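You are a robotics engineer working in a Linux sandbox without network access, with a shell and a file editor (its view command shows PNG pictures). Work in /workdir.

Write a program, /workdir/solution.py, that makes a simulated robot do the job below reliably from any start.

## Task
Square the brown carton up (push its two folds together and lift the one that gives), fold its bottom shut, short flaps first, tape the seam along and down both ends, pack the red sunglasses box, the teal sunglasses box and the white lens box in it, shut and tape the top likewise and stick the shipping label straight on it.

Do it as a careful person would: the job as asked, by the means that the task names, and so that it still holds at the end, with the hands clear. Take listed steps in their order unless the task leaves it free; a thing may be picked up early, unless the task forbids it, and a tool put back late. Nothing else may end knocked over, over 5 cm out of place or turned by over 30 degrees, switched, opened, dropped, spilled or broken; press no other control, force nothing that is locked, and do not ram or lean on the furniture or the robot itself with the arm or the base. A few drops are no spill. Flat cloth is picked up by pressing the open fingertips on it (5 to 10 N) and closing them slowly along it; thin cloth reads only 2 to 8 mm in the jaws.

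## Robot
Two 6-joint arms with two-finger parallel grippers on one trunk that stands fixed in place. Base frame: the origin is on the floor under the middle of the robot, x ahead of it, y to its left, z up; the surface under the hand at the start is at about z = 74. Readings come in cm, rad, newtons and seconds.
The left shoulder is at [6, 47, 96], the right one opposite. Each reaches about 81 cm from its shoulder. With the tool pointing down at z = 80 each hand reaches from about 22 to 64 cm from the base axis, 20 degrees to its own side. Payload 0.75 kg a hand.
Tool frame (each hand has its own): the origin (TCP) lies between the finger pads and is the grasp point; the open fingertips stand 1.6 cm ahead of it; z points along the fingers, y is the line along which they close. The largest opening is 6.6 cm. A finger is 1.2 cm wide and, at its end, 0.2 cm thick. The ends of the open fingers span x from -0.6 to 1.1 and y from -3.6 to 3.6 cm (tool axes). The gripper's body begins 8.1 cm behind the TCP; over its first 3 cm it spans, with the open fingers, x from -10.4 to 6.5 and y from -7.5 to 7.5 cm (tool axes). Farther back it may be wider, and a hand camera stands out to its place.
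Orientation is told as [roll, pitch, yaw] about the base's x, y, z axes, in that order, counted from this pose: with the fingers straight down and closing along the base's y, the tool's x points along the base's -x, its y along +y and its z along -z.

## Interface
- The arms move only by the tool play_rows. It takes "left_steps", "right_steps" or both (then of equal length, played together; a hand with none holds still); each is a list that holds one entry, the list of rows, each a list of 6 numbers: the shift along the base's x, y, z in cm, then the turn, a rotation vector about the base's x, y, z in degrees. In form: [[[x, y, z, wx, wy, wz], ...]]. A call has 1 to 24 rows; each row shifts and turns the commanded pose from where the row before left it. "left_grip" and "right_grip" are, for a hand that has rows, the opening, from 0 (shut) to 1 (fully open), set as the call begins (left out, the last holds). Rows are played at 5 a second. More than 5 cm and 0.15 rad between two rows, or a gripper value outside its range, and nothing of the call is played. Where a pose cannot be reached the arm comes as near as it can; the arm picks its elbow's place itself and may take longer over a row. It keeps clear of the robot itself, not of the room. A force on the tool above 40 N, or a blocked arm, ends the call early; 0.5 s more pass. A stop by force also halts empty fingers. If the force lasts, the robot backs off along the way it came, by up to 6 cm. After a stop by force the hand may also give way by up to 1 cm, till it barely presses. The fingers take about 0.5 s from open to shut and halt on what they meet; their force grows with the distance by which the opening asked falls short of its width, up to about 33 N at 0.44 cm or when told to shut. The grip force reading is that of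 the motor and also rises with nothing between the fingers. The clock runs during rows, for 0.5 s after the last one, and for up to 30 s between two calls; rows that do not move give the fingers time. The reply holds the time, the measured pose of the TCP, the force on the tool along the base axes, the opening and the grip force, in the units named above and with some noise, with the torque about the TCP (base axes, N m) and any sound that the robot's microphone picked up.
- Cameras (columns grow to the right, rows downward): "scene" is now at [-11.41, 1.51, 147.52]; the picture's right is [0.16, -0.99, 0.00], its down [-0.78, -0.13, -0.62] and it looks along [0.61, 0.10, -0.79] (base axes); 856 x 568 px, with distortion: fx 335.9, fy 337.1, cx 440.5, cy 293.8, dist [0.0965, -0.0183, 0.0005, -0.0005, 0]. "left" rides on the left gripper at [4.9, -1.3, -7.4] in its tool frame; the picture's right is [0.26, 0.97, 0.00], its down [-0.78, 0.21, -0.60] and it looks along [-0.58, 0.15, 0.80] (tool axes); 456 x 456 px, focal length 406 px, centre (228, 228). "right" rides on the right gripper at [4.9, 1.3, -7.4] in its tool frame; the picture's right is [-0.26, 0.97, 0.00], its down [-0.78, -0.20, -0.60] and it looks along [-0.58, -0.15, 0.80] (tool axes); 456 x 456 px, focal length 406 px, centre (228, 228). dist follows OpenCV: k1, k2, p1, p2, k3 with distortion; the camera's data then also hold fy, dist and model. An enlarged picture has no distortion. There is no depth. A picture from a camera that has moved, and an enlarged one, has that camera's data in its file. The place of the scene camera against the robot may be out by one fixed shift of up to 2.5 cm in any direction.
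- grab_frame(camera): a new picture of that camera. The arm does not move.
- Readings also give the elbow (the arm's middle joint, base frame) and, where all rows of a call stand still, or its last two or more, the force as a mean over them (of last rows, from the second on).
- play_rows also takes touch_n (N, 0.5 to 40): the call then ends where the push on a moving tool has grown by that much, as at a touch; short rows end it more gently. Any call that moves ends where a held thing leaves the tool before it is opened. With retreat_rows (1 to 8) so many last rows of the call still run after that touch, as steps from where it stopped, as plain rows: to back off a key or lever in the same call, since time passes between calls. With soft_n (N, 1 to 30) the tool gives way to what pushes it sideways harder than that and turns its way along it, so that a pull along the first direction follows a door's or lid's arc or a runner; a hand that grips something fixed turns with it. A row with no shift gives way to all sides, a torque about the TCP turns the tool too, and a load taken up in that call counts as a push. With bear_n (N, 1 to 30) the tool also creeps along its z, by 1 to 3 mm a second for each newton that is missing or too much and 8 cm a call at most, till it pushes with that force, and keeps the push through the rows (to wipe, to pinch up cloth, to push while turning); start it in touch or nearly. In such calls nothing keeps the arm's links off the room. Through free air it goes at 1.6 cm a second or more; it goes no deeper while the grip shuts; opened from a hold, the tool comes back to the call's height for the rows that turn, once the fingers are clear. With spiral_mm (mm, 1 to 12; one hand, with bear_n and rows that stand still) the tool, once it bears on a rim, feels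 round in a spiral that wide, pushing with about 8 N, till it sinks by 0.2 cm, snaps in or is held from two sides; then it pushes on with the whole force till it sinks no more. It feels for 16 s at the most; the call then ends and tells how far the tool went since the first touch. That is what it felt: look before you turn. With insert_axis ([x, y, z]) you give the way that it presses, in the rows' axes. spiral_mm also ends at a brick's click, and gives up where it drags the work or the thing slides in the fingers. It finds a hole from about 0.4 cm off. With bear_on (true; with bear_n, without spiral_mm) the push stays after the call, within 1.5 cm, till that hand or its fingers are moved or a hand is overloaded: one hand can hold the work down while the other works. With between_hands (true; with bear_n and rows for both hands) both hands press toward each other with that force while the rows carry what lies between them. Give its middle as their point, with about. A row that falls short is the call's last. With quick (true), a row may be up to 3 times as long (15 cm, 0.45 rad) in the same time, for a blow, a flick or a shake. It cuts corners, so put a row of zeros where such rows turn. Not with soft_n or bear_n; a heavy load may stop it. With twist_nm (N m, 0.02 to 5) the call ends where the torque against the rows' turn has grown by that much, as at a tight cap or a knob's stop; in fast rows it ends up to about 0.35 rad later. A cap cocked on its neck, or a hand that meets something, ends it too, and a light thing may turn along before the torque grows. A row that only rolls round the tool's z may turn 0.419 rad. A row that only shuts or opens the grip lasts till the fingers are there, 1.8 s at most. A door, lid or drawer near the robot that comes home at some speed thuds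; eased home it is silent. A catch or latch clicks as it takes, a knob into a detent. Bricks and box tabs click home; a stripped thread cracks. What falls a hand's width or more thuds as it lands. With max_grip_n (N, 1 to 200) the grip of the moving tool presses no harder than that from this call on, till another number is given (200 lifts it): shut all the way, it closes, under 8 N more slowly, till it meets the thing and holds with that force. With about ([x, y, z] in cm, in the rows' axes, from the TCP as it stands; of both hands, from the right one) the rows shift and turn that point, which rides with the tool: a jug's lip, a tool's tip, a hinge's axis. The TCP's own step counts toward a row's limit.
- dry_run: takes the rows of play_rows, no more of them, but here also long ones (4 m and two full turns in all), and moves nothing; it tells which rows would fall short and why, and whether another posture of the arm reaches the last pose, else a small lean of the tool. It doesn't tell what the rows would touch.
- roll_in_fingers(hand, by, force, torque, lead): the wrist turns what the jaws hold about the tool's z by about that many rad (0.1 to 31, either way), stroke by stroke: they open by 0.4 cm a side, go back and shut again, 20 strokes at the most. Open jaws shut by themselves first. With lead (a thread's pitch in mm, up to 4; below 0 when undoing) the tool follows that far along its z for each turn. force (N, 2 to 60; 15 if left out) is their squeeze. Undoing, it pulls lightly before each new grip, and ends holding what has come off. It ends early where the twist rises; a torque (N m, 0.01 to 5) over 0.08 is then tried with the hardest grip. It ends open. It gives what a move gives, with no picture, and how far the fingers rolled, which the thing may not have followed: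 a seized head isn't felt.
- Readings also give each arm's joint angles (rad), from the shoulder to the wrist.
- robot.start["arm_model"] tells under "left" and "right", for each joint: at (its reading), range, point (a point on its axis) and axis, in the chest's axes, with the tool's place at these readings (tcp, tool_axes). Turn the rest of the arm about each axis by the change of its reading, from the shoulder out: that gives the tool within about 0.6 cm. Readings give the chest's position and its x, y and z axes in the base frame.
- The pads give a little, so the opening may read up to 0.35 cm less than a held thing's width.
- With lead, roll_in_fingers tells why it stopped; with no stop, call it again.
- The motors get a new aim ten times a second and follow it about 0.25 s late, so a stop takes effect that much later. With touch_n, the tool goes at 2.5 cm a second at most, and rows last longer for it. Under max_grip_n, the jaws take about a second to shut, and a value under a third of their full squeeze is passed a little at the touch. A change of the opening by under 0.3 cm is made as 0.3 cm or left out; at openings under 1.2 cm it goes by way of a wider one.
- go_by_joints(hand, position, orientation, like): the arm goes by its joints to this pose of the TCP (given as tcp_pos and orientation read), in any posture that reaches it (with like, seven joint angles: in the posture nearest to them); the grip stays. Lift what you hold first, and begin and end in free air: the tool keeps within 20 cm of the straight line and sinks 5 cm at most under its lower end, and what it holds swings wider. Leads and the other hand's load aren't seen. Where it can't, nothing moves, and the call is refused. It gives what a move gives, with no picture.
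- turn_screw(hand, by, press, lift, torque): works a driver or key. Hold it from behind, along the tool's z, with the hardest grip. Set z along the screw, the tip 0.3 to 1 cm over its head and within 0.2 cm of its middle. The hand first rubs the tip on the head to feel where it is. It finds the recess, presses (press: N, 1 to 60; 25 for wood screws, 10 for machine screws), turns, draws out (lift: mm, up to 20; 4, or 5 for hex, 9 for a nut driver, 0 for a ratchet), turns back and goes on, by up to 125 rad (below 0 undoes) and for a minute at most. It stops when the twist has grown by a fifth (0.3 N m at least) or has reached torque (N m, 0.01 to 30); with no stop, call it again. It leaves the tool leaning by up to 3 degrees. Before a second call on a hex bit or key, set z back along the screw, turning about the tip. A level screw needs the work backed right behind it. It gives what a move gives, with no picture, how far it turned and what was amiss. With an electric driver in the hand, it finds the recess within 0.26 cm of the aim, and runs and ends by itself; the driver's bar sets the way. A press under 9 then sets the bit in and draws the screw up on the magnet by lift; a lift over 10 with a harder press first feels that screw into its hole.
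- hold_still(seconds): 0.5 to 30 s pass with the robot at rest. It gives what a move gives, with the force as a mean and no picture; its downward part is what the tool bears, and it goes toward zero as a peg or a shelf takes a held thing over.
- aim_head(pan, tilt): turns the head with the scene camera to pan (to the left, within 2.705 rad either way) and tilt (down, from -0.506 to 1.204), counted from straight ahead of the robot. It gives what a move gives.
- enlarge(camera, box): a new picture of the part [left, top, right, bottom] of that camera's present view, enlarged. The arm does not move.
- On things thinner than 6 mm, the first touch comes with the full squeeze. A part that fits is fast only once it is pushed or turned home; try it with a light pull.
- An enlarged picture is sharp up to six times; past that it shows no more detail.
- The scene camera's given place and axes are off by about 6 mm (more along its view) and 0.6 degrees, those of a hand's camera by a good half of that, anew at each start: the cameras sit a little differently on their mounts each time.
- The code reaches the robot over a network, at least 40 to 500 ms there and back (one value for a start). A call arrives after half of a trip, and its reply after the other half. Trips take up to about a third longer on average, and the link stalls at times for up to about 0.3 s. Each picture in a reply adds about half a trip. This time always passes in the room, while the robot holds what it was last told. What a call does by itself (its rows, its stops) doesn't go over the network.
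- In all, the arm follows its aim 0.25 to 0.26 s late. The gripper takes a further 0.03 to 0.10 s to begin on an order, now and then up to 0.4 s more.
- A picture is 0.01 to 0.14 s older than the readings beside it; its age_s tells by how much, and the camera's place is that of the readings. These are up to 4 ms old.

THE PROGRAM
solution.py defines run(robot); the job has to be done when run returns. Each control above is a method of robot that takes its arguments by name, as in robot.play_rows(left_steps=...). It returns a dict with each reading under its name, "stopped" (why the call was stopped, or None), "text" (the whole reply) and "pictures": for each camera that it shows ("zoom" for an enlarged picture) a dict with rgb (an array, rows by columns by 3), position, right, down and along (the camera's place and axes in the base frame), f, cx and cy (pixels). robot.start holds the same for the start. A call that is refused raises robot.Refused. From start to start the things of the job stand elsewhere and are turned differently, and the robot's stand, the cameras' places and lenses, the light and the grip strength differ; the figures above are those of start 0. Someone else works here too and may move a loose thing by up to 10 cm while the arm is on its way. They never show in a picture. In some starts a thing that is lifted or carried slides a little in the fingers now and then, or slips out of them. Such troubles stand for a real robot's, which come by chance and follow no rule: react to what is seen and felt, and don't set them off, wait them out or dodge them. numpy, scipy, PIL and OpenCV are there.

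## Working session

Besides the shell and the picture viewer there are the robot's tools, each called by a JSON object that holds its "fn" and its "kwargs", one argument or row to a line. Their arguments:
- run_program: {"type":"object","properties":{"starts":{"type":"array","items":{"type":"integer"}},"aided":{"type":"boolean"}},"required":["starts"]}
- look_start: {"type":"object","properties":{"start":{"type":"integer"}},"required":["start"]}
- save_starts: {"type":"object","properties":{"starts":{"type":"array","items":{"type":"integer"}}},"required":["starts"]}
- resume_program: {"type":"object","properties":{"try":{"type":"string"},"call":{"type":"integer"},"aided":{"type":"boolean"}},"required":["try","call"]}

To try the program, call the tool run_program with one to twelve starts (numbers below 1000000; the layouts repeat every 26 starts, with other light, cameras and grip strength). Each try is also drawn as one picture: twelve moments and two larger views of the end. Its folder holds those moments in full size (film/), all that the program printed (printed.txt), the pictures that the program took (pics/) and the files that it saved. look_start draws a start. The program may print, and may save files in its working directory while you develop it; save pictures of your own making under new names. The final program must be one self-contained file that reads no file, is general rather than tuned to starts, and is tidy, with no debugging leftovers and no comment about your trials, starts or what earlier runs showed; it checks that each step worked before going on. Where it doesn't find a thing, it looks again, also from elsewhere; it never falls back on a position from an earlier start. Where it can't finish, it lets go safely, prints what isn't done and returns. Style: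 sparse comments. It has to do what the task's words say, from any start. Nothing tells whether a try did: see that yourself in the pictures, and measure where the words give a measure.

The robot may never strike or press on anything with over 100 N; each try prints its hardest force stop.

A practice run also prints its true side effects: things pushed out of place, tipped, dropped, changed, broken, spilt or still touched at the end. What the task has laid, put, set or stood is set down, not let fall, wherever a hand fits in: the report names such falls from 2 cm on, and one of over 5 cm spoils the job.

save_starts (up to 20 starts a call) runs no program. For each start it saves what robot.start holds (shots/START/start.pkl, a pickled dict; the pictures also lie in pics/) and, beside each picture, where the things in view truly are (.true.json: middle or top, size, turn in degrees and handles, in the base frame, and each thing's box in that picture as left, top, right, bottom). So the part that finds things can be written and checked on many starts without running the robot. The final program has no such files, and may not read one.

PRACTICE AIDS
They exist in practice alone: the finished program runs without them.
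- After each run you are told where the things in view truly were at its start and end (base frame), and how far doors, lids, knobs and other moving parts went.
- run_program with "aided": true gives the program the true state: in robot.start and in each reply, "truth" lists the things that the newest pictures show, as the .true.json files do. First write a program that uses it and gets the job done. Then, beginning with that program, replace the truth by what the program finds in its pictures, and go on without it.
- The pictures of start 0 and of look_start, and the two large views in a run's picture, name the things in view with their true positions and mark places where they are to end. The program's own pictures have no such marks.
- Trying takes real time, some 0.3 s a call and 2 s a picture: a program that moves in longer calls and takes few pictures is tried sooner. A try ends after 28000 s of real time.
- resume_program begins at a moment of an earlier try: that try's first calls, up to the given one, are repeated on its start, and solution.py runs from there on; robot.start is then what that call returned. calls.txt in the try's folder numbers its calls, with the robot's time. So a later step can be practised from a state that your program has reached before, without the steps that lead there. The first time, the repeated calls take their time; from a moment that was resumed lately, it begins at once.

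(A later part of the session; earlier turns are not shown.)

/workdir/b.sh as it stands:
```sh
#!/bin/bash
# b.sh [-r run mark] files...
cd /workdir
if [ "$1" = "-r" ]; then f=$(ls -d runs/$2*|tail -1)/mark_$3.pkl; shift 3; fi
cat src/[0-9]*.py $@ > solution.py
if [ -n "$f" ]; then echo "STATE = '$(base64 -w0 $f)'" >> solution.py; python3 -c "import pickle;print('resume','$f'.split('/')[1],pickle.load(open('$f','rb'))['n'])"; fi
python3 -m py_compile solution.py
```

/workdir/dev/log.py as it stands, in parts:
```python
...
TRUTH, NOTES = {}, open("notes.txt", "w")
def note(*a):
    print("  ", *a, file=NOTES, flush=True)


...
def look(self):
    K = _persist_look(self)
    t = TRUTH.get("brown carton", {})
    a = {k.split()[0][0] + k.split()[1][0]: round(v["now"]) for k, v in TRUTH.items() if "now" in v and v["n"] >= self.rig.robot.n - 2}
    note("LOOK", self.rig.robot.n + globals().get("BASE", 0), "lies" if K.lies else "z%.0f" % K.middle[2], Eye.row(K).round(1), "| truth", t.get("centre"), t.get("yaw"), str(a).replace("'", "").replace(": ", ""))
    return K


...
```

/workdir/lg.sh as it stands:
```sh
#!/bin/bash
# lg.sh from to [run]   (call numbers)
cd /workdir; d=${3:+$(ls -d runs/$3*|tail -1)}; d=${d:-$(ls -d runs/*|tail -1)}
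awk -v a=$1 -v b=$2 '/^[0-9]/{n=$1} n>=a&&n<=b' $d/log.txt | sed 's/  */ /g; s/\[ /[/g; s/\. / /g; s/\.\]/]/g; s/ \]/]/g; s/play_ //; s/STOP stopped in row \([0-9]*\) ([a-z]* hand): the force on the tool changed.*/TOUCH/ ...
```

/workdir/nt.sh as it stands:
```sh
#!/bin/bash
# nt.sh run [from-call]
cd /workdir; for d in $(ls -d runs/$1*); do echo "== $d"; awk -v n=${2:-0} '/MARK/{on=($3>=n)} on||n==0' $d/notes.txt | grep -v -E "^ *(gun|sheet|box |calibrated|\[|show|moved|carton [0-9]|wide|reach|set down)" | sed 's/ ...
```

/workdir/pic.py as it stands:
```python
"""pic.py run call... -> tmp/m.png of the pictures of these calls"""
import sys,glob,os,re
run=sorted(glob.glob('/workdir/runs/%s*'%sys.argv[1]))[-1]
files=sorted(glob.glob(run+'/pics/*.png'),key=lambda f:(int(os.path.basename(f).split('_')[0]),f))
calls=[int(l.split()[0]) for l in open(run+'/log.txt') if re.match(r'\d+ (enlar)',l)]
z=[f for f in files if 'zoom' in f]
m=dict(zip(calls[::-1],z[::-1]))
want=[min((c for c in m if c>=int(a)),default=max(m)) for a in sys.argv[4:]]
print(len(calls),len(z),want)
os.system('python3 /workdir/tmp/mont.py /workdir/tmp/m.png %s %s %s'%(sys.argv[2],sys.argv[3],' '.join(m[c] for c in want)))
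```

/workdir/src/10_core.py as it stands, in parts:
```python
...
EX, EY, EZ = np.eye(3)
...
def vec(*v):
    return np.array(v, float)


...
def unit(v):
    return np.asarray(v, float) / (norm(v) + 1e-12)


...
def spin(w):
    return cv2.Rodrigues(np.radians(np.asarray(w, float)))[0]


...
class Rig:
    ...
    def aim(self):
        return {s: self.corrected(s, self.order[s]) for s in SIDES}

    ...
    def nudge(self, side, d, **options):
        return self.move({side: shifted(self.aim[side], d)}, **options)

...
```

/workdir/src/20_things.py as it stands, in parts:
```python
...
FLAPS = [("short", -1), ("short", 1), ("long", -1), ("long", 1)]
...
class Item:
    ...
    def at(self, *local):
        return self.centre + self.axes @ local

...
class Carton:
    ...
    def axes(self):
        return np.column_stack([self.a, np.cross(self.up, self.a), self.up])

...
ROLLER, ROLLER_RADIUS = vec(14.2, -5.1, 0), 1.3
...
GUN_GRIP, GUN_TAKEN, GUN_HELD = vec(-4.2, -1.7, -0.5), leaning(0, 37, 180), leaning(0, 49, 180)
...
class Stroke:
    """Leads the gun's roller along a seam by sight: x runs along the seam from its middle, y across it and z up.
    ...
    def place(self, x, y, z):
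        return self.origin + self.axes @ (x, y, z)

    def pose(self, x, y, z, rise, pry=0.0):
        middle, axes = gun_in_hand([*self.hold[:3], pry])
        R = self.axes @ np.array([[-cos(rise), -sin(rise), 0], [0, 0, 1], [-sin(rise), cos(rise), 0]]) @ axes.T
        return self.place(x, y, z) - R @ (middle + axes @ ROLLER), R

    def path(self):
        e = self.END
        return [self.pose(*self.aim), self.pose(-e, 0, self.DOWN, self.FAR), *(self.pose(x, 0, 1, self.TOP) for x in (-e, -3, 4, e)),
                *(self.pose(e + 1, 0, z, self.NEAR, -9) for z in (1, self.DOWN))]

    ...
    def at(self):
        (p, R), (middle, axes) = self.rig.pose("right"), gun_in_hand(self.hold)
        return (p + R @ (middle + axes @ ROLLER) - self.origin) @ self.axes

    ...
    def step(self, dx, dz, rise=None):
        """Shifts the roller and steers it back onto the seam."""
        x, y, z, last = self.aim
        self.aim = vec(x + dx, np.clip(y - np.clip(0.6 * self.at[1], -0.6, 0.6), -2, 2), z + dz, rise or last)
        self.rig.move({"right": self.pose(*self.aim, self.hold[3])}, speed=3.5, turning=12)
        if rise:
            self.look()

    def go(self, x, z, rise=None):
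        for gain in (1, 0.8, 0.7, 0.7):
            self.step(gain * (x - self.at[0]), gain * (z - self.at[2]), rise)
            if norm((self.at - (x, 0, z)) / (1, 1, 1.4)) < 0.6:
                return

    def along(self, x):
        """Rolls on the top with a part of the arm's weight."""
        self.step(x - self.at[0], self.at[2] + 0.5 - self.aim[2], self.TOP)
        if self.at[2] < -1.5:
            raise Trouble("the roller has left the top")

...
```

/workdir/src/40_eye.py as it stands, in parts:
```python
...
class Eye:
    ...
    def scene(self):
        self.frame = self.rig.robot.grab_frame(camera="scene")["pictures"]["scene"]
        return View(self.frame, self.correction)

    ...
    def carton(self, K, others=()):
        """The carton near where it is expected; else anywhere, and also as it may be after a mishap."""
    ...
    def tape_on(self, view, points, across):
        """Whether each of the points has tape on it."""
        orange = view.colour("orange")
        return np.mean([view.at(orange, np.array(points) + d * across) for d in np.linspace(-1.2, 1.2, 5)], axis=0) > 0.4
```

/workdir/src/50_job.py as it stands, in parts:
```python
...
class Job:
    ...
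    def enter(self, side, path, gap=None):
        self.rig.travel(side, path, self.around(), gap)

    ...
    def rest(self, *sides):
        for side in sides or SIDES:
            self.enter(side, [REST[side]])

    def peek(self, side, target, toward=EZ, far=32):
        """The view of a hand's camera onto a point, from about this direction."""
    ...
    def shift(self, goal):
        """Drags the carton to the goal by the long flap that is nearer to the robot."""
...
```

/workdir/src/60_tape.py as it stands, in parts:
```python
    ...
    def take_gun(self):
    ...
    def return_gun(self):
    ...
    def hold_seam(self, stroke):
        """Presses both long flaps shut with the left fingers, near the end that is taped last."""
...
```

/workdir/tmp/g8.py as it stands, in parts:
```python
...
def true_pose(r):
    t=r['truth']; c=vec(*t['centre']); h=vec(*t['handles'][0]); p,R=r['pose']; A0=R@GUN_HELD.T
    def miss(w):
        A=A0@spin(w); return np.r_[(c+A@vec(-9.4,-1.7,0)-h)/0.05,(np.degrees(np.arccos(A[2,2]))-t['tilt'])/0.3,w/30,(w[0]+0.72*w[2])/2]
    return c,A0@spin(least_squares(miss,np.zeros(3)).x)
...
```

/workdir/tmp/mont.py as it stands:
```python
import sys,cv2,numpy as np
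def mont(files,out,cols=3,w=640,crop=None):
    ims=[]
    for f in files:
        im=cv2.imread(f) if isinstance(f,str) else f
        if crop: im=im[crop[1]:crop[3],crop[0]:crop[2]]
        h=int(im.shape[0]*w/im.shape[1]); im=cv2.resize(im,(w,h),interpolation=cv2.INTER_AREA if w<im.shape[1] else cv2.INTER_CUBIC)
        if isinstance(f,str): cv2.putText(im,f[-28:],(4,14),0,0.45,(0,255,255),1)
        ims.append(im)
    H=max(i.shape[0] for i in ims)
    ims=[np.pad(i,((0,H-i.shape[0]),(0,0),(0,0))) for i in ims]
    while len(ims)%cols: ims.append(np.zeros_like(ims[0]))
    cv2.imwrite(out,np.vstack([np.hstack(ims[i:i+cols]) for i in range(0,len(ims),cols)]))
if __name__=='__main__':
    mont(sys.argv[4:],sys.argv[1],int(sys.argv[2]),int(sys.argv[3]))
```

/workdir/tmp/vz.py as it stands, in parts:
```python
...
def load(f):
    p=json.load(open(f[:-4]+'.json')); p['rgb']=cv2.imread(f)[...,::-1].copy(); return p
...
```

```bash
cd /workdir && tail -32 runs/063_start3/solution.py | cut -c1-220; for s in 1 2 3 5; do echo "== $s"; cat runs/063_start$s/printed.txt | head -14 | cut -c1-150; done
```

```text
            x = object.__new__(globals()[o[1]]); x.__dict__.update(o[2]); return x
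        return {k: back(v) for k, v in o.items()} if isinstance(o, dict) else type(o)(map(back, o)) if type(o) in (tuple, list) else o
    keep = pickle.loads(base64.b64decode(STATE))
    j = Job(Logged(robot))
    j.__dict__.update(back(keep["job"])); j.eye.__dict__.update(back(keep["eye"]))
    j.rig.aim, j.rig.lost, BASE = keep["aim"], keep["lost"], keep["n"]
    j.rig.load = keep.get("load", j.rig.load)
    return j


def slip(j):
    g = j.rig
    p, R = g.pose("right")
    if "red tape gun" not in [t["name"] for t in g.state.get("truth", [])]: j.eye.scene()
    c, B, w = j.eye.gun_in_hand(R @ GUN_HELD.T)
    return "%s%s" % (w.round(0), (B.T @ (p - c)).round(1))


def run(robot):
    j = Job(Logged(robot)); g = j.rig; j.near, j.edge = 22, 30
    j.rest()
    j.take_gun(); print("taken", slip(j), g.state["right_gripper_force"])
    s = Stroke(g, Carton(vec(41, -12, ON_FLAPS), heading(-40)))
    up = g.aim["right"]
    for n in range(5):
        for goal in (s.path(), [up]):
            try:
                j.enter("right", goal)
            except Trouble as e:
                print(n, len(goal), e, g.state["clock"], g.joints("right").round(), "gravity", (-(g.pose("right")[1] @ GUN_HELD.T)[2]).round(2)); return
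            if n in (0, 4): print(n, slip(j), end=" ")
    j.return_gun()
== 1
taken [0. 1. 1.][-4.7 -1.6 -0.9] 25.0
0 [-2.  2.  1.][-4.4 -1.8 -0.9] 0 [-1.  1.  1.][-4.7 -1.6 -0.9] 4 [-1.  9.  1.][-4.8 -1.9  0.4] 4 [2. 9. 1.][-5.1 -1.6  0.4]    gun down {'leftwall': 
== 2
Traceback (most recent call last):
  File "solution.py", line 1325, in run
    j.take_gun(); print("taken", slip(j), g.state["right_gripper_force"])
    ~~~~~~~~~~^^
  File "solution.py", line 1016, in take_gun
    rig.move({"right": at}, speed=5)
    ~~~~~~~~^^^^^^^^^^^^^^^^^^^^^^^^
  File "solution.py", line 280, in move
    raise Trouble(self.state["stopped"] or "a pose is out of reach")
<run_path>.Trouble: stopped in row 9 (right hand): the force on the tool passed its limit at 42 N (the readings are from after the stop); the commande
== 3
taken [ 2. -2. -2.][-5.1 -1.4 -1.5] 22.0
0 [-2.  3. -2.][-4.6 -1.9 -0.7] 0 [ 1.  4. -1.][-4.8 -1.8 -0.4] 4 [ 0.  6. -2.][-4.9 -1.9 -0.1] 4 [ 2.  8. -1.][-5.1 -1.7  0.2]    gun down {'leftwall
== 5
taken [-0. -3. -0.][-5.3 -2.  -1.4] 33.0
0 [ 1. -3.  1.][-5.8 -1.5 -1.2] 0 [-2. -3. -0.][-5.3 -1.9 -1.5] 4 [-1. -3.  2.][-5.8 -1.5 -1.2] 4 [-2. -3. -0.][-5.3 -2.  -1.5]    gun down {'leftwall
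```

```bash
cd /workdir
./b.sh -r 083_start3 461 dev/log.py dev/x.py
```

```text
resume 083_start3 461
```

{"fn": "resume_program", "kwargs": {
  "try": "083_start3",
  "call": 461
}}

```text
start 3: the program ran to its end; ended at 1288 s after 164 calls; force stops 0; side effects: none; picture: runs/093_start3/film.png
truly, at the start (base frame, cm): brown carton middle [36.1, -19.7, 74.2], turned -96.0 degrees; red sunglasses box middle [41.6, 1.4, 76.1], turned -11.0 degrees; brown carton inside top [31.7, -19.2, 82.8], turned -96.0 degrees; teal sunglasses box middle [32.8, 22.2, 76.1], turned 84.0 degrees; white lens box middle [60.5, -5.2, 76.0], turned 81.0 degrees; shipping label middle [50.1, 18.3, 81.5], turned -101.0 degrees; brown carton left wall middle [36.5, -16.2, 74.9], turned to 2.0 degrees (shut 90.0, open 0.0); brown carton left top flap middle [45.4, -17.2, 74.9], turned to 0.0 degrees (shut 90.0, open 0.0); brown carton left bottom flap middle [27.6, -15.2, 74.9], turned to 0.0 degrees (shut 90.0, open 0.0); brown carton front top flap middle [45.4, -20.7, 74.2], turned to 0.0 degrees (shut 90.0, open 0.0); brown carton front bottom flap middle [26.8, -18.6, 74.2], turned to 0.0 degrees (shut 90.0, open 0.0); brown carton back wall middle [34.2, -36.6, 75.2], turned to 178.0 degrees (shut 90.0, open 0.0); brown carton back top flap middle [43.6, -37.6, 75.2], turned to 0.0 degrees (shut 90.0, open 0.0); brown carton back bottom flap middle [24.9, -35.5, 75.2], turned to 0.0 degrees (shut 90.0, open 0.0); label feeder middle [52.7, 17.8, 77.7], turned -101.0 degrees; carton leaflet middle [76.3, -23.7, 87.3], turned -88.0 degrees
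truly, at the end (base frame, cm): brown carton middle [32.9, -18.6, 87.6], turned -45.0 degrees; red sunglasses box middle [50.4, 31.3, 76.1], turned 2.0 degrees; brown carton inside top [39.1, -12.5, 92.1], turned -45.0 degrees; teal sunglasses box middle [30.2, 31.2, 76.1], turned 2.0 degrees; white lens box middle [27.0, 19.6, 76.0], turned 112.0 degrees; shipping label middle [50.1, 18.3, 81.5], turned -101.0 degrees; brown carton right wall middle [47.8, -21.3, 87.6], turned to 89.1 degrees (shut 90.0, open 0.0); brown carton right bottom flap middle [44.8, -18.2, 92.3], turned to 90.0 degrees (shut 90.0, open 0.0); brown carton back bottom flap middle [42.4, -9.6, 92.7], turned to 90.3 degrees (shut 90.0, open 0.0); brown carton right top flap middle [47.7, -21.3, 78.7], turned to 1.2 degrees (shut 90.0, open 0.0); brown carton front bottom flap middle [36.0, -15.6, 92.7], turned to 90.1 degrees (shut 90.0, open 0.0); brown carton back wall middle [45.5, -6.6, 87.6], turned to 90.9 degrees (shut 90.0, open 0.0); carton leaflet middle [76.3, -23.7, 87.3], turned -88.0 degrees; brown carton left bottom flap middle [33.7, -7.0, 92.3], turned to 90.0 degrees (shut 90.0, open 0.0); brown carton back top flap middle [45.5, -6.6, 78.3], turned to -0.5 degrees (shut 90.0, open 0.0); brown carton front top flap middle [33.0, -18.5, 78.3], turned to 1.5 degrees (shut 90.0, open 0.0)
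truly, parts that move: brown carton left wall turns from 90 (shut) to 0 (open) degrees: 2 at the start, 2 to 89.9 on the way, 89.1 at the end; brown carton left top flap turns from 90 (shut) to 0 (open) degrees: 0 at the start, -1.1 to 0 on the way, -1.1 at the end; brown carton left bottom flap turns from 90 (shut) to 0 (open) degrees: 0 at the start, 0 to 90 on the way, 90 at the end; brown carton front top flap turns from 90 (shut) to 0 (open) degrees: 0 at the start, 0 to 4 on the way, 1.5 at the end; brown carton front bottom flap turns from 90 (shut) to 0 (open) degrees: 0 at the start, 0 to 90.3 on the way, 90.1 at the end; brown carton back wall turns from 90 (shut) to 0 (open) degrees: 178 at the start, 90.1 to 178 on the way, 90.9 at the end; brown carton back top flap turns from 90 (shut) to 0 (open) degrees: 0 at the start, -3 to 2.2 on the way, -0.5 at the end; brown carton back bottom flap turns from 90 (shut) to 0 (open) degrees: 0 at the start, 0 to 90.3 on the way, 90.3 at the end
```

```bash
cd /workdir && ./nt.sh 093
```

```text
== runs/093_start3
@462 LOOK 465 z88 [38.1 -10.2 -42.6 89.5 85.9 86.8 52.6 55.6] | truth None None {}
 pinch [0.26]
 LOOK 485 z88 [39.1 -12.3 -46.6 89.7 85.9 86.8 54.9 53.8] | truth None None {}
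 tape [0 0 0 0 0 0 0 0 0 0 0 0 0 0]
 plan right 1.3 
 gap gun 2.18
 plan left 1.88 
 plan left 2.0 
 W 59 [-12.2 0 -7.8] seen [-12.2 0 -7.8] [-0.8 -0.6 -1.5 -1.9] [-0.8 -0.6 -1.5 -1.9] [-6 -4 -3] 2.26
 W 65 [-12 -0.1 0.1] seen [-12 -0.1 0.1] [-0.8 -0.6 -1.5 -1.9] [-0.8 -0.6 -1.5 -1.9] [-2 0 -6] 2.29
 W 120 [12.6 -0.1 -3.8] seen [13.2 -0.1 -4.5] [-1.1 -0.4 -9.4 -0.7] [-1 -0.4 -9.5 -3.3] [8 -3 -3] 2.29
 W 124 [12.2 -0.2 -0.8] seen [13.2 -0.2 -2] [-1.1 -0.4 -9.4 -0.7] [-1.1 -0.3 -10.1 -5.1] [1 -0 -6] 2.31
 W 131 [12.4 0.1 -6.1] seen [13.4 0.1 -6.8] [-1.1 -0.4 -9.4 -0.7] [-0.8 -0.5 -9.7 -3.9] [1 0 -2] 2.31
 TRIAL 30 0.07 137 [True True True]
 LOOK 619 z88 [39 -12.7 -46.7 89.7 90 90 90 90] | truth None None {}
 plan right 2.0 
 tape [1 1 1 1 1 1 1 1 1 1 1 1 1 1 0 0]
 plan right 2.0 
 FAR 164 [False False False]
```

```bash
cd /workdir && ls runs/093*/pics | tail -12 | grep png; python3 tmp/mont.py tmp/m.png 3 450 $(ls runs/093*/pics/*.png | tail -4 | head -2) $(ls runs/093*/pics/*right.png | tail -1); ./lg.sh 46 68 093 | cut -c1-100
```

```text
663_zoom.png
680_zoom.png
681_zoom.png
682_zoom.png
685_right.png
687_right.png
46 R d[-0.9 3.2 2.8] tip[56.4 -27.3 113.9] F[-4 -1 -7] g2.2 
47 enlar {camera: scene} 
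48 R d[0.2 0.6 -10.1] tip[56.5 -26.7 103.7] F[2 0 -3] g2.2 
49 R d[-0.1 0.5 0.3] tip[56.3 -26.2 103.6] F[-2 -0 -5] g2.2 
50 R d[-0.1 0.6 0] tip[56.1 -25.6 103.6] F[0 0 -3] g2.2 
51 R d[-0.3 0.4 0] tip[56 -25.2 103.7] F[2 0 -4] g2.2 
52 R d[-0.4 0.3 0] tip[55.7 -24.8 103.1] F[4 0 -3] g2.2 
53 R d[-0.4 0.4 0] tip[55.4 -24.5 102.7] F[4 1 -3] g2.2 
54 R d[-0.3 0.4 0] tip[55.2 -24.2 102.5] F[5 2 -3] g2.2 
55 R d[-0.3 0.4 0] tip[55 -23.9 102.6] F[5 -0 -4] g2.2 
56 R d[-0.3 0.4 0] tip[54.8 -23.7 102.6] F[7 -0 -4] g2.2 
57 R d[-0.3 0.4 0] tip[54.5 -23.5 102.7] F[7 -1 -2] g2.2 
58 R d[-0.3 0.4 0] tip[54.3 -23.1 102.6] F[6 -1 -3] g2.2 
59 R d[-0.3 0.4 0] tip[54 -22.8 102.6] F[6 -2 -3] g2.3 
60 R d[0 0 1.5] tip[53.8 -22.7 103.4] F[3 -2 -7] g2.3 
61 R d[0.2 0 1.5] tip[54 -22.6 105.2] F[2 -1 -6] g2.3 
62 R d[0.1 -0.1 1.5] tip[54.1 -22.6 106.8] F[0 -2 -7] g2.3 
63 R d[-0 -0.2 1.5] tip[54.1 -22.5 108.4] F[2 -2 -7] g2.3 
64 R d[-0 -0.2 1.2] tip[54.1 -22.6 109.8] F[1 -2 -6] g2.3 
65 R d[0 -0.1 0.6] tip[54.1 -22.7 110.5] F[1 -1 -6] g2.3 
66 R d[-0 -0 3.5] tip[53.6 -22.7 115.7] F[-4 -2 -6] g2.2 
67 R d[-4.9 5 -1.3] tip[49.3 -17.4 113.1] F[5 2 -1] g2.2 
68 enlar {camera: scene} 
```

View /workdir/tmp/m.png

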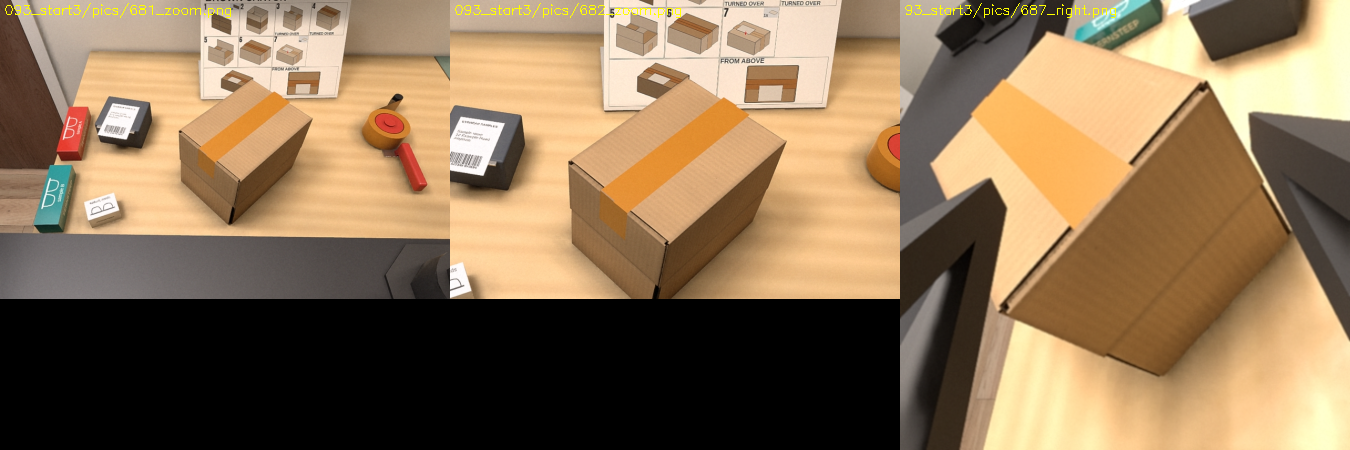

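```bash
cd /workdir && sed -n '/def lay_tape/,/def /p' runs/061_start1/solution.py | head -60; sed -n '/^class Stroke/,/^[A-Za-z]/p' runs/061_start1/solution.py | head -70; ./lg.sh 1 22 061 | cut -c1-110; head -30 runs/061_start1/printed.txt | cut -c1-170
```

```text
    def lay_tape(self, stroke):
        """Rolls up one end, along the seam and down the other end. The roller's readings tell where the edges are."""
        self.enter("right", stroke.path())
        self.align(stroke)
        for _ in range(3):
            stroke.step(0, 0.8 * np.clip(-6.5 - stroke.read()[2], -8, 8))
        wall = stroke.press(1)
        stroke.climb(-2.0, 1)
        at = stroke.climb(2.4)
        at = stroke.step(wall + 2.9 - at[0], 0.5, 86)
        at = stroke.step(wall + 2.9 - at[0], 2.0 - stroke.aim[2])
        for x, rise in ((wall + 2.9, 86), (wall + 2.9, 86), (wall + 2.1, 86), (-9, 86), (-6, 84), (-3, 82), (0, 75), (3, 66), (6, 55), (8.5, 44), (10, 35)):
            if at[2] < -2.2:
                raise Trouble("the roller has left the top")
            at = stroke.step(x - at[0], at[2] - stroke.aim[2] + np.interp(rise, [35, 86], [-1.2, 0.0]), rise)
            note("along", at, stroke.aim, self.rig.force("right"))
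            if x == -3:
                self.hold_beside(stroke)
                self.align(stroke)
                at = stroke.read()
        top = at[2]
        while at[2] > top - 0.55 and at[0] < stroke.END + 3:
            at = stroke.step(0.6, rise=33)
        note("edge", at, stroke.aim)
        stroke.step(1.5, -2.0)
        stroke.press(-1)
        stroke.climb(top - 1.9, -1)
        stroke.climb(top - 7.5, -1)
        self.eye.show("down", stroke.origin, 20)
        stroke.step(1.2, rise=58)
        stroke.step(5)
        stroke.step(2, 9)

    # ------------------------------------------------------------ turning the carton over

    def tip_over(self):
class Stroke:
    """Leads the gun's roller along a seam: x runs along it from its middle, y across it and z up."""
    END = Carton.LONG + Carton.BOARD + ROLLER_RADIUS

    def __init__(self, rig, carton):
        way = carton.a * np.sign(carton.a @ heading(SEAM))
        self.rig, self.origin, self.axes = rig, carton.top, np.column_stack([way, np.cross(EZ, way), EZ])
        self.aim, self.bias = vec(-self.END - 4, 0, 4, 100), np.zeros(3)

    def place(self, x, y, z):
        return self.origin + self.axes @ (x, y, z)

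    def pose(self, x, y, z, rise):
        A = self.axes @ np.array([[-cos(rise), -sin(rise), 0], [0, 0, 1], [-sin(rise), cos(rise), 0]])
        return self.place(x, y, z) + A @ (GUN_GRIP - ROLLER), A @ GUN_HELD

    def path(self):
        e = self.END
        return [self.pose(x, 0, z, rise) for x, z, rise in ((-e - 4, 4, 100), (-e, -6, 100), (-e, 1, 100), (-3, 1, 82), (3, 1, 66), (e, 1, 33), (e, -6, 33), (e, -6, 62))]

    def read(self):
        p, R = self.rig.pose("right")
        return (p + R @ GUN_HELD.T @ (ROLLER - GUN_GRIP) - self.origin) @ self.axes + self.bias

    def step(self, dx=0.0, dz=0.0, rise=None):
        """Shifts the roller, steering it back onto the seam, and tells where it has got to."""
        self.aim += dx, np.clip(-0.5 * self.read()[1], -0.5, 0.5), dz, 0 if rise is None else rise - self.aim[3]
        self.rig.move({"right": self.pose(*self.aim)}, speed=3, turning=12)
        return self.read()

    def press(self, way):
        """Goes on until an end wall holds the roller back, and tells where."""
        at = self.step(way * max(0.8, abs(self.read()[0]) - self.END - 2))
        for _ in range(12):
            last, at = at, self.step(0.7 * way)
            if way * (self.aim[0] - at[0]) > 1.6 and way * (at[0] - last[0]) < 0.35 and abs(at[0]) < self.END + 2.5:
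                note("wall", at, self.aim)
                return at[0]
        raise Trouble("the roller finds no wall")

    def climb(self, z, lean=0):
        """Rolls up or down to this height without passing it by much, leaning on the wall if told which way it lies."""
        at, start = self.read(), self.aim[0]
        way = np.sign(z - at[2])
        for _ in range(16):
            if way * (z - at[2]) > 0.1:
                x = np.clip(at[0] + 1.7 * lean, start - 1.5, start + 1.5) if lean else start
                at = self.step(x - self.aim[0], way * np.clip(0.6 * abs(z - at[2]), 0.5, 1.5))
        note("climbed", at, self.aim)
        return at


# ---------------------------------------------------------------- the job

REST = {"left": (vec(27, 52, 108), DOWN), "right": (vec(27, -52, 108), DOWN)}
1 R d[14.5 12 11.2] tip[57 -44.2 100.1] F[-3 -0 -5] g2.2 
2 R d[3.2 15.7 10.5] tip[60.5 -28.3 110.4] F[-6 0 -7] g2.2 
3 R d[-0.9 3.7 2.1] tip[59.8 -24.6 112.4] F[-2 -1 -5] g2.2 
4 R d[0.1 0.2 -6.4] tip[60.1 -24.4 103.9] F[6 1 -3] g2.2 
5 R d[0.2 0.2 -1.1] tip[60.2 -24.2 103.4] F[6 1 -3] g2.2 
6 R d[0.1 0.1 -0.6] tip[60.2 -24.1 102.9] F[6 0 -2] g2.2 
7 R d[-1.5 1.5 0] tip[58.7 -22.5 102.4] F[6 2 -3] g2.2 
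8 R d[-0.5 0.5 0] tip[58.2 -22 102.4] F[6 1 -3] g2.2 
9 R d[-0.5 0.5 0] tip[57.7 -21.6 102.5] F[5 2 -3] g2.2 
10 R d[-0.5 0.5 0] tip[57.2 -21.1 102.5] F[7 1 -3] g2.2 
11 R d[-0.5 0.5 0] tip[57 -21.1 102.6] F[8 0 -2] g2.2 
12 R d[-0.5 0.5 0] tip[56.6 -20.8 102.7] F[8 0 -2] g2.2 
13 R d[-0.5 0.5 0] tip[56.2 -20.4 102.7] F[8 -1 -3] g2.2 
14 R d[-0.5 0.5 0] tip[55.8 -20 102.8] F[9 -1 -3] g2.2 
15 R d[-0.5 0.5 0] tip[55.3 -19.6 102.7] F[8 -1 -3] g2.3 
16 R d[-0.5 0.5 0] tip[55.1 -19.3 102.8] F[10 -2 -3] g2.3 
17 R d[0.6 -0.5 1.5] tip[55.1 -19.4 104.4] F[2 -4 -7] g2.3 
18 R d[0 0 1.5] tip[55.2 -19.4 106] F[2 -4 -7] g2.3 
19 R d[0 -0 0.9] tip[55.2 -19.4 107.2] F[0 -3 -6] g2.3 
20 R d[-0 -0.1 0.5] tip[55.2 -19.4 107.6] F[0 -4 -7] g2.3 
21 R d[-0 -0 1.5] tip[55.1 -19.4 109.5] F[-0 -5 -7] g2.3 
22 R d[-0 -0.1 1.4] tip[54.5 -18.9 111.7] F[-5 -1 -8] g2.2 
   gun err [-2.  2.  1.] roller err [ 0.25 -0.19 -0.32] gap 2.19
   wall [-11.52   0.04  -6.68] [ -9.08  -1.16  -4.05 100.  ]
   climbed [-11.56  -0.1   -1.88] [ -9.88  -1.14   0.33 100.  ]
   climbed [-10.24  -0.39   2.39] [ -9.88  -1.02   3.28 100.  ]
   along [-8.48 -0.54  1.49] [-9.02 -0.34  1.52 86.  ] [4.1 4.2 8.5]
   along [-8.55 -0.3   1.48] [-9.16 -0.07  1.49 86.  ] [4.1 3.5 8.1]
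   along [-9.5  -0.06  1.48] [-10.02   0.08   1.48  86.  ] [0.9 1.7 4. ]
   along [-9.46 -0.02  1.46] [-9.52  0.11  1.48 86.  ] [2.6 2.3 7.9]
   along [-6.63  0.13  1.51] [-6.06  0.12  1.42 84.  ] [4.  1.  7.8]
   along [-2.93 -0.17  1.56] [-2.44  0.05  1.42 82.  ] [2.4 0.  5.8]
   plan left 2.0 
   gun err [-1.  0. -0.] roller err [ 0.03 -0.42 -0.62] gap 2.19
   along [0.11 0.35 1.6 ] [ 0.2  -0.08  1.32 75.  ] [0.2 0.9 0.2]
   along [2.41 0.37 1.57] [ 3.09 -0.26  1.13 66.  ] [-0.9 -4.3  1.3]
   along [5.92 0.16 1.34] [ 6.68 -0.44  0.84 55.  ] [-0.5 -4.4 -1.5]
   along [8.42 0.14 0.87] [ 9.26 -0.52  0.35 44.  ] [-0.7 -5.5  0. ]
   along [10.02  0.06  0.28] [10.85 -0.59 -0.33 35.  ] [ 1.6 -5.8  0.7]
   edge [15.14  0.29 -1.05] [15.05 -0.62 -0.33 33.  ]
   wall [12.92  0.   -4.92] [10.83 -1.28 -2.33 33.  ]
   climbed [12.82 -0.1  -1.64] [11.13 -1.1   1.8  33.  ]
   climbed [12.87 -0.02 -7.49] [11.17 -1.12 -6.89 33.  ]
   down {'backB': 90, 'frontB': 90, 'leftB': 90, 'leftwall': 89, 'rightB': 90} [35.5, -16.8, 87.6] -39.0 90
MARK laid 282
   gun down {'backB': 90, 'frontB': 90, 'leftB': 90, 'leftwall': 89, 'rightB': 90} [39.2, -17.3, 87.6] -29.0 90
   look {'frontB': 90} [39.2, -17.3, 87.6] -29.0 90
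MARK taped 301
   pair -1.2 [(55, 0, 30), (45, 30, 0)]
Traceback (most recent call last):
```

```bash
cd /workdir && cat tmp/g8.py | head -40; cat > tmp/g10.py <<'EOF'
__name__='x'
exec(open('/workdir/tmp/g8.py').read())
R_=pickle.load(open('/workdir/runs/085_start3/rec.pkl','rb'))
print(R_[0].keys())
for r in R_[:26]:
    c,A=true_pose(r); B=r['axes'].T@A
    print(r['n'],'roller',(c+A@ROLLER-r['origin'])@r['axes'],'rise %.0f'%np.degrees(np.arctan2(-B[2,0],-B[0,0])),'axis',B[:,2].round(2)*10,r.get('gap'))
EOF
python3 tmp/g10.py
```

```text
exec(open('/workdir/tmp/off.py').read())
np.set_printoptions(precision=1)
def true_pose(r):
    t=r['truth']; c=vec(*t['centre']); h=vec(*t['handles'][0]); p,R=r['pose']; A0=R@GUN_HELD.T
    def miss(w):
        A=A0@spin(w); return np.r_[(c+A@vec(-9.4,-1.7,0)-h)/0.05,(np.degrees(np.arccos(A[2,2]))-t['tilt'])/0.3,w/30,(w[0]+0.72*w[2])/2]
    return c,A0@spin(least_squares(miss,np.zeros(3)).x)
def view_of(r):
    v=object.__new__(View); v.__dict__.update(r['view']); v.rgb=v.rgb.astype(np.float32); return v
if __name__=='__main__':
  R_=pickle.load(open('/workdir/runs/085_start3/rec.pkl','rb')); tiles=[]
  for r in [R_[i] for i in (0,8,15,len(R_)-1)]:
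    v=view_of(r); c,A=true_pose(r); im=cv2.resize(v.rgb.astype(np.uint8),None,fx=2,fy=2,interpolation=cv2.INTER_CUBIC)
    P=lambda pts:(2*v.project(c+np.array(pts)@A.T)+0.5).astype(np.int32)
    for (cx,cy,rr,zz) in ((3.8,1,5.3,2.4),(3.8,1,5.3,-2.4),(3.8,1,3.7,2.4),(14.2,-5.1,1.15,2.5)):
        cv2.polylines(im,[P([(cx+rr*cos(t),cy+rr*sin(t),zz) for t in range(0,361,10)])],False,(0,255,0),1)
    cv2.polylines(im,[P([(x,y,1.6) for x,y in ((-15.3,-2.8),(-3,-2.8),(-3,-0.6),(-15.3,-0.6))])],True,(0,255,0),1)
    m=P([(5,-1,0)])[0]; pad=cv2.copyMakeBorder(im,400,400,400,400,cv2.BORDER_CONSTANT); tiles.append(pad[m[1]+400-330:m[1]+400+330,m[0]+400-380:m[0]+400+380])
  cv2.imwrite('/workdir/tmp/m.png',np.vstack([np.hstack(tiles[:2]),np.hstack(tiles[2:])])[...,::-1])
dict_keys(['n', 'pose', 'view', 'truth', 'origin', 'axes'])
29 roller [-16.9   0.6  -5.4] rise 102 axis [ 0.1 10.   0.5] None
31 roller [-17.1   0.5  -6.8] rise 101 axis [ 0.1 10.   0.5] None
33 roller [-16.9   0.5  -7.3] rise 102 axis [ 0.1 10.   0.5] None
35 roller [-14.9   0.5  -8.8] rise 103 axis [ 0.1 10.   0.7] None
37 roller [-14.3   0.4  -8.7] rise 103 axis [ 0.1 10.   0.7] None
39 roller [-13.9   0.5  -8.7] rise 102 axis [ 0.  10.   0.7] None
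76 roller [7.4 2.2 1.1] rise 14 axis [0.2 9.9 1.6] None
78 roller [8.1 2.3 1.1] rise 12 axis [0.3 9.9 1.6] None
80 roller [8.7 2.3 1.2] rise 11 axis [0.3 9.9 1.6] None
82 roller [9.3 2.5 1.2] rise 11 axis [0.4 9.9 1.6] None
84 roller [10.1  2.3  1. ] rise 12 axis [0.4 9.9 1.6] None
86 roller [10.6  2.2  1.2] rise 11 axis [0.3 9.9 1.6] None
88 roller [11.2  2.2  1. ] rise 12 axis [0.4 9.9 1.6] None
90 roller [12.2  2.2  0.9] rise 12 axis [0.3 9.9 1.6] None
92 roller [16.   2.3 -5.4] rise 29 axis [ 1.2  9.9 -0.2] None
94 roller [16.9  2.5 -7.6] rise 29 axis [ 1.2  9.9 -0.2] None
96 roller [15.6  2.7 -9.3] rise 27 axis [1.2 9.9 0.2] None
98 roller [15.1  2.5 -9.2] rise 27 axis [1.2 9.9 0.2] None
100 roller [14.4  2.4 -9.1] rise 27 axis [1.2 9.9 0.2] None
102 roller [13.9  2.4 -9.3] rise 28 axis [1.2 9.9 0.2] None
104 roller [13.5  2.4 -9.2] rise 28 axis [1.2 9.9 0.2] None
106 roller [13.5  2.2 -9.2] rise 28 axis [1.1 9.9 0. ] None
108 roller [13.5  2.4 -9.2] rise 29 axis [ 1.1  9.9 -0. ] None
110 roller [ 13.4   2.4 -10.4] rise 30 axis [ 1.3  9.9 -0.2] None
112 roller [ 13.3   2.5 -10.8] rise 31 axis [ 1.3  9.9 -0.2] None
114 roller [ 13.3   2.4 -10.9] rise 31 axis [ 1.4  9.9 -0.3] None
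```

```bash
cd /workdir && cat > dev/x.py <<'EOF'
def true_gun(self):
    self.eye.scene(); t=TRUTH["red tape gun"]; c=vec(*t['centre']); h=vec(*t['handles'][0]); p,R=self.rig.pose("right"); A0=R@GUN_HELD.T
    def miss(w):
        A=A0@spin(w); return np.r_[(c+A@vec(-9.4,-1.7,0)-h)/0.05,(np.degrees(np.arccos(A[2,2]))-t['tilt'])/0.3,w/30,(w[0]+0.72*w[2])/2]
    A=A0@spin(least_squares(miss,np.zeros(3)).x); B=self.axes.T@A
    note("W",self.rig.robot.n,self.at.round(1),"true",((c+A@ROLLER-self.origin)@self.axes).round(1),"rise %.0f"%np.degrees(np.arctan2(-B[2,0],-B[0,0])),np.degrees(B[::2,2]).round(),self.rig.gap("right"))
def wall(self, way, zs, give=0.07, deep=2):
    gap = self.rig.gap("right")
    for _ in range(16):
        if self.rig.gap("right") < gap + give and abs(self.at[0]) > self.END - deep:
            self.step(0.5 * way, 0)
    x = self.at[0]; true_gun(self)
    for z in np.atleast_1d(zs):
        up = np.sign(z - self.at[2])
        for _ in range(12):
            if up * (z - self.at[2]) > 0.2:
                self.step(0.5 * (x - self.at[0]), up * np.clip(0.7 * abs(z - self.at[2]), 0.6, 1.5))
        true_gun(self)
def tape(self):
    global VARIANTS
    K=self.look(); s=Stroke(self.eye,K); e=s.END; rig=self.rig
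    rise,give,deep,over=VARIANTS[0]
    s.FAR=rise; s.aim[3]=rise
    self.take_gun(); self.hold_seam(s); self.enter("right", s.path()[:4]); s.look()
    s.go(-e-2,s.DOWN); wall(s,1,[-3,-0.2]+[2.4]*over,give,deep)
    if over:
        s.go(-10.6,2.3,s.TOP); s.along(-10.6); s.along(-10.6); s.along(-9)
    s.step(0,4.5)
    rig.nudge("left", 6 * EZ, speed=6); self.rest("left"); self.return_gun()
    v=self.peek("right", s.place(-12.4, 0, -2), unit(EZ - s.axes[:,0]), 24)
    got=self.eye.tape_on(v,[s.place(-12.4,0,-z) for z in (1,3,5)],s.axes[:,1])
    note("FAR",VARIANTS[0],self.rig.robot.n,got); VARIANTS=VARIANTS[1:]
    self.carton.flaps=K.flaps
    if got.all() or not VARIANTS: raise SystemExit
    self.carton.flaps=dict(zip(FLAPS,(86,86,53,53)))
VARIANTS=[(106,0.07,2,0),(98,0.16,3,0),(100,0.11,2.2,1)]
Job.tape=tape
TROUBLES=1
EOF
./b.sh -r 083_start3 461 dev/log.py dev/x.py
```

```text
resume 083_start3 461
```

{"fn": "resume_program", "kwargs": {
  "try": "083_start3",
  "call": 461,
  "aided": true
}}

```text
start 3: the program ran to its end; ended at 1409 s after 221 calls; force stops 0; side effects: none; picture: runs/094_start3/film.png
truly, at the start (base frame, cm): brown carton middle [36.1, -19.7, 74.2], turned -96.0 degrees; red sunglasses box middle [41.6, 1.4, 76.1], turned -11.0 degrees; brown carton inside top [31.7, -19.2, 82.8], turned -96.0 degrees; teal sunglasses box middle [32.8, 22.2, 76.1], turned 84.0 degrees; white lens box middle [60.5, -5.2, 76.0], turned 81.0 degrees; shipping label middle [50.1, 18.3, 81.5], turned -101.0 degrees; brown carton left wall middle [36.5, -16.2, 74.9], turned to 2.0 degrees (shut 90.0, open 0.0); brown carton left top flap middle [45.4, -17.2, 74.9], turned to 0.0 degrees (shut 90.0, open 0.0); brown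 carton left bottom flap middle [27.6, -15.2, 74.9], turned to 0.0 degrees (shut 90.0, open 0.0); brown carton front top flap middle [45.4, -20.7, 74.2], turned to 0.0 degrees (shut 90.0, open 0.0); brown carton front bottom flap middle [26.8, -18.6, 74.2], turned to 0.0 degrees (shut 90.0, open 0.0); brown carton back wall middle [34.2, -36.6, 75.2], turned to 178.0 degrees (shut 90.0, open 0.0); brown carton back top flap middle [43.6, -37.6, 75.2], turned to 0.0 degrees (shut 90.0, open 0.0); brown carton back bottom flap middle [24.9, -35.5, 75.2], turned to 0.0 degrees (shut 90.0, open 0.0); label feeder middle [52.7, 17.8, 77.7], turned -101.0 degrees; carton leaflet middle [76.3, -23.7, 87.3], turned -88.0 degrees
truly, at the end (base frame, cm): brown carton middle [26.2, -2.6, 87.6], turned -95.0 degrees; red sunglasses box middle [50.4, 31.3, 76.1], turned 2.0 degrees; brown carton inside top [34.9, -3.3, 92.1], turned -95.0 degrees; teal sunglasses box middle [30.2, 31.2, 76.1], turned 2.0 degrees; white lens box middle [27.0, 19.6, 76.0], turned 112.0 degrees; shipping label middle [50.1, 18.3, 81.5], turned -101.0 degrees; brown carton right wall middle [33.9, -15.7, 87.6], turned to 87.9 degrees (shut 90.0, open 0.0); brown carton right bottom flap middle [34.4, -11.4, 92.3], turned to 90.0 degrees (shut 90.0, open 0.0); brown carton back bottom flap middle [39.2, -4.2, 92.7], turned to 90.3 degrees (shut 90.0, open 0.0); brown carton right top flap middle [33.9, -15.6, 78.7], turned to 1.1 degrees (shut 90.0, open 0.0); brown carton front bottom flap middle [30.5, -2.9, 92.7], turned to 90.3 degrees (shut 90.0, open 0.0); brown carton back wall middle [43.5, -4.6, 87.6], turned to 92.1 degrees (shut 90.0, open 0.0); brown carton left bottom flap middle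 [35.3, 4.3, 92.3], turned to 90.0 degrees (shut 90.0, open 0.0); brown carton back top flap middle [43.4, -4.6, 78.3], turned to 0.4 degrees (shut 90.0, open 0.0); brown carton front top flap middle [26.5, -2.6, 78.3], turned to 3.1 degrees (shut 90.0, open 0.0); brown carton left wall middle [35.8, 8.6, 87.6], turned to 87.9 degrees (shut 90.0, open 0.0)
truly, parts that move: brown carton left wall turns from 90 (shut) to 0 (open) degrees: 2 at the start, 2 to 89.7 on the way, 87.9 at the end; brown carton left top flap turns from 90 (shut) to 0 (open) degrees: 0 at the start, -1.1 to 1.4 on the way, 1.4 at the end; brown carton left bottom flap turns from 90 (shut) to 0 (open) degrees: 0 at the start, 0 to 90.1 on the way, 90 at the end; brown carton front top flap turns from 90 (shut) to 0 (open) degrees: 0 at the start, -0.7 to 3.1 on the way, 3.1 at the end; brown carton front bottom flap turns from 90 (shut) to 0 (open) degrees: 0 at the start, 0 to 90.3 on the way, 90.3 at the end; brown carton back wall turns from 90 (shut) to 0 (open) degrees: 178 at the start, 90.3 to 178 on the way, 92.1 at the end; brown carton back top flap turns from 90 (shut) to 0 (open) degrees: 0 at the start, -0.3 to 4 on the way, 0.4 at the end; brown carton back bottom flap turns from 90 (shut) to 0 (open) degrees: 0 at the start, 0 to 90.3 on the way, 90.3 at the end
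tape: stopped in row 16 (right hand): the held thing left the tool; the commanded pose is now the measured one
```

```bash
cd /workdir && ./nt.sh 094 | grep -v plan
```

```text
== runs/094_start3
@462 LOOK 465 z88 [38.1 -10.2 -42.6 89.5 85.9 86.8 52.6 55.6] | truth [32.5, -16.6, 87.6] -42.0 {fb53, rb88}
 gap gun 2.18
 W 40 [-12.3 -0 -6.9] true [-14.1 -0.1 -8.5] rise 99 [-5 3] 2.26
 W 44 [-12.1 -0.1 -3.2] true [-13.9 -0.1 -4.7] rise 100 [-5 3] 2.29
 W 47 [-12.1 -0.1 -0.3] true [-14.1 -0.3 -1.8] rise 99 [-5 2] 2.29
 FAR (106, 0.07, 2, 0) 61 [False False False]
@522 LOOK 526 z88 [42.7 0.2 -61.4 89.3 84.7 87.2 54.7 54.3] | truth [35.1, -3.7, 87.6] -61.0 {}
 gap gun 2.21
 TROUBLE 77 stopped in row 16 (right hand): the held thing left the tool; the commanded pose is now the measured one
@544 LOOK 547 z88 [42.6 0.3 -61.4 89.6 86 87.2 52.3 52.5] | truth [35.1, -3.7, 87.6] -61.0 {}
 gap gun 2.21
 W 122 [-11.5 -0.1 -6.5] true [-13.6 -0.1 -7.3] rise 89 [-4 2] 2.37
 W 127 [-11.5 -0 -2.6] true [-13.6 -0.1 -3.3] rise 88 [-2 2] 2.34
 W 130 [-11.5 -0 -0.4] true [-13.5 -0.2 -1.1] rise 89 [-4 2] 2.34
 FAR (98, 0.16, 3, 0) 145 [False False False]
@606 LOOK 610 z88 [35 -4 -95 87.1 88.4 91.5 50.8 56.2] | truth [26.2, -2.6, 87.6] -95.0 {rb89, rw88}
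 gap gun 2.21
 W 186 [-11.5 -0.1 -7.1] true [-13.2 0 -7.6] rise 91 [-3 1] 2.29
 W 191 [-11.5 -0 -3.1] true [-13.3 -0.1 -3.6] rise 90 [-2 1] 2.31
 W 195 [-11.2 -0.1 0.3] true [-13.1 0.4 -0.2] rise 90 [-4 2] 2.34
 W 198 [-10.7 0.3 2.3] true [-10.3 -0 2.2] rise 99 [0 2] 2.18
 FAR (100, 0.11, 2.2, 1) 221 [True True True]
```

```bash
cd /workdir && python3 pic.py 093 3 460 68 70 72 && cp tmp/m.png tmp/a.png && python3 pic.py 094 3 460 199 202 204 && python3 -c "
import cv2,numpy as np
a,b=cv2.imread('tmp/a.png'),cv2.imread('tmp/m.png'); cv2.imwrite('tmp/m.png',np.vstack([a,b]))"
```

```text
35 36 [68, 70, 72]
21 22 [200, 202, 204]
```

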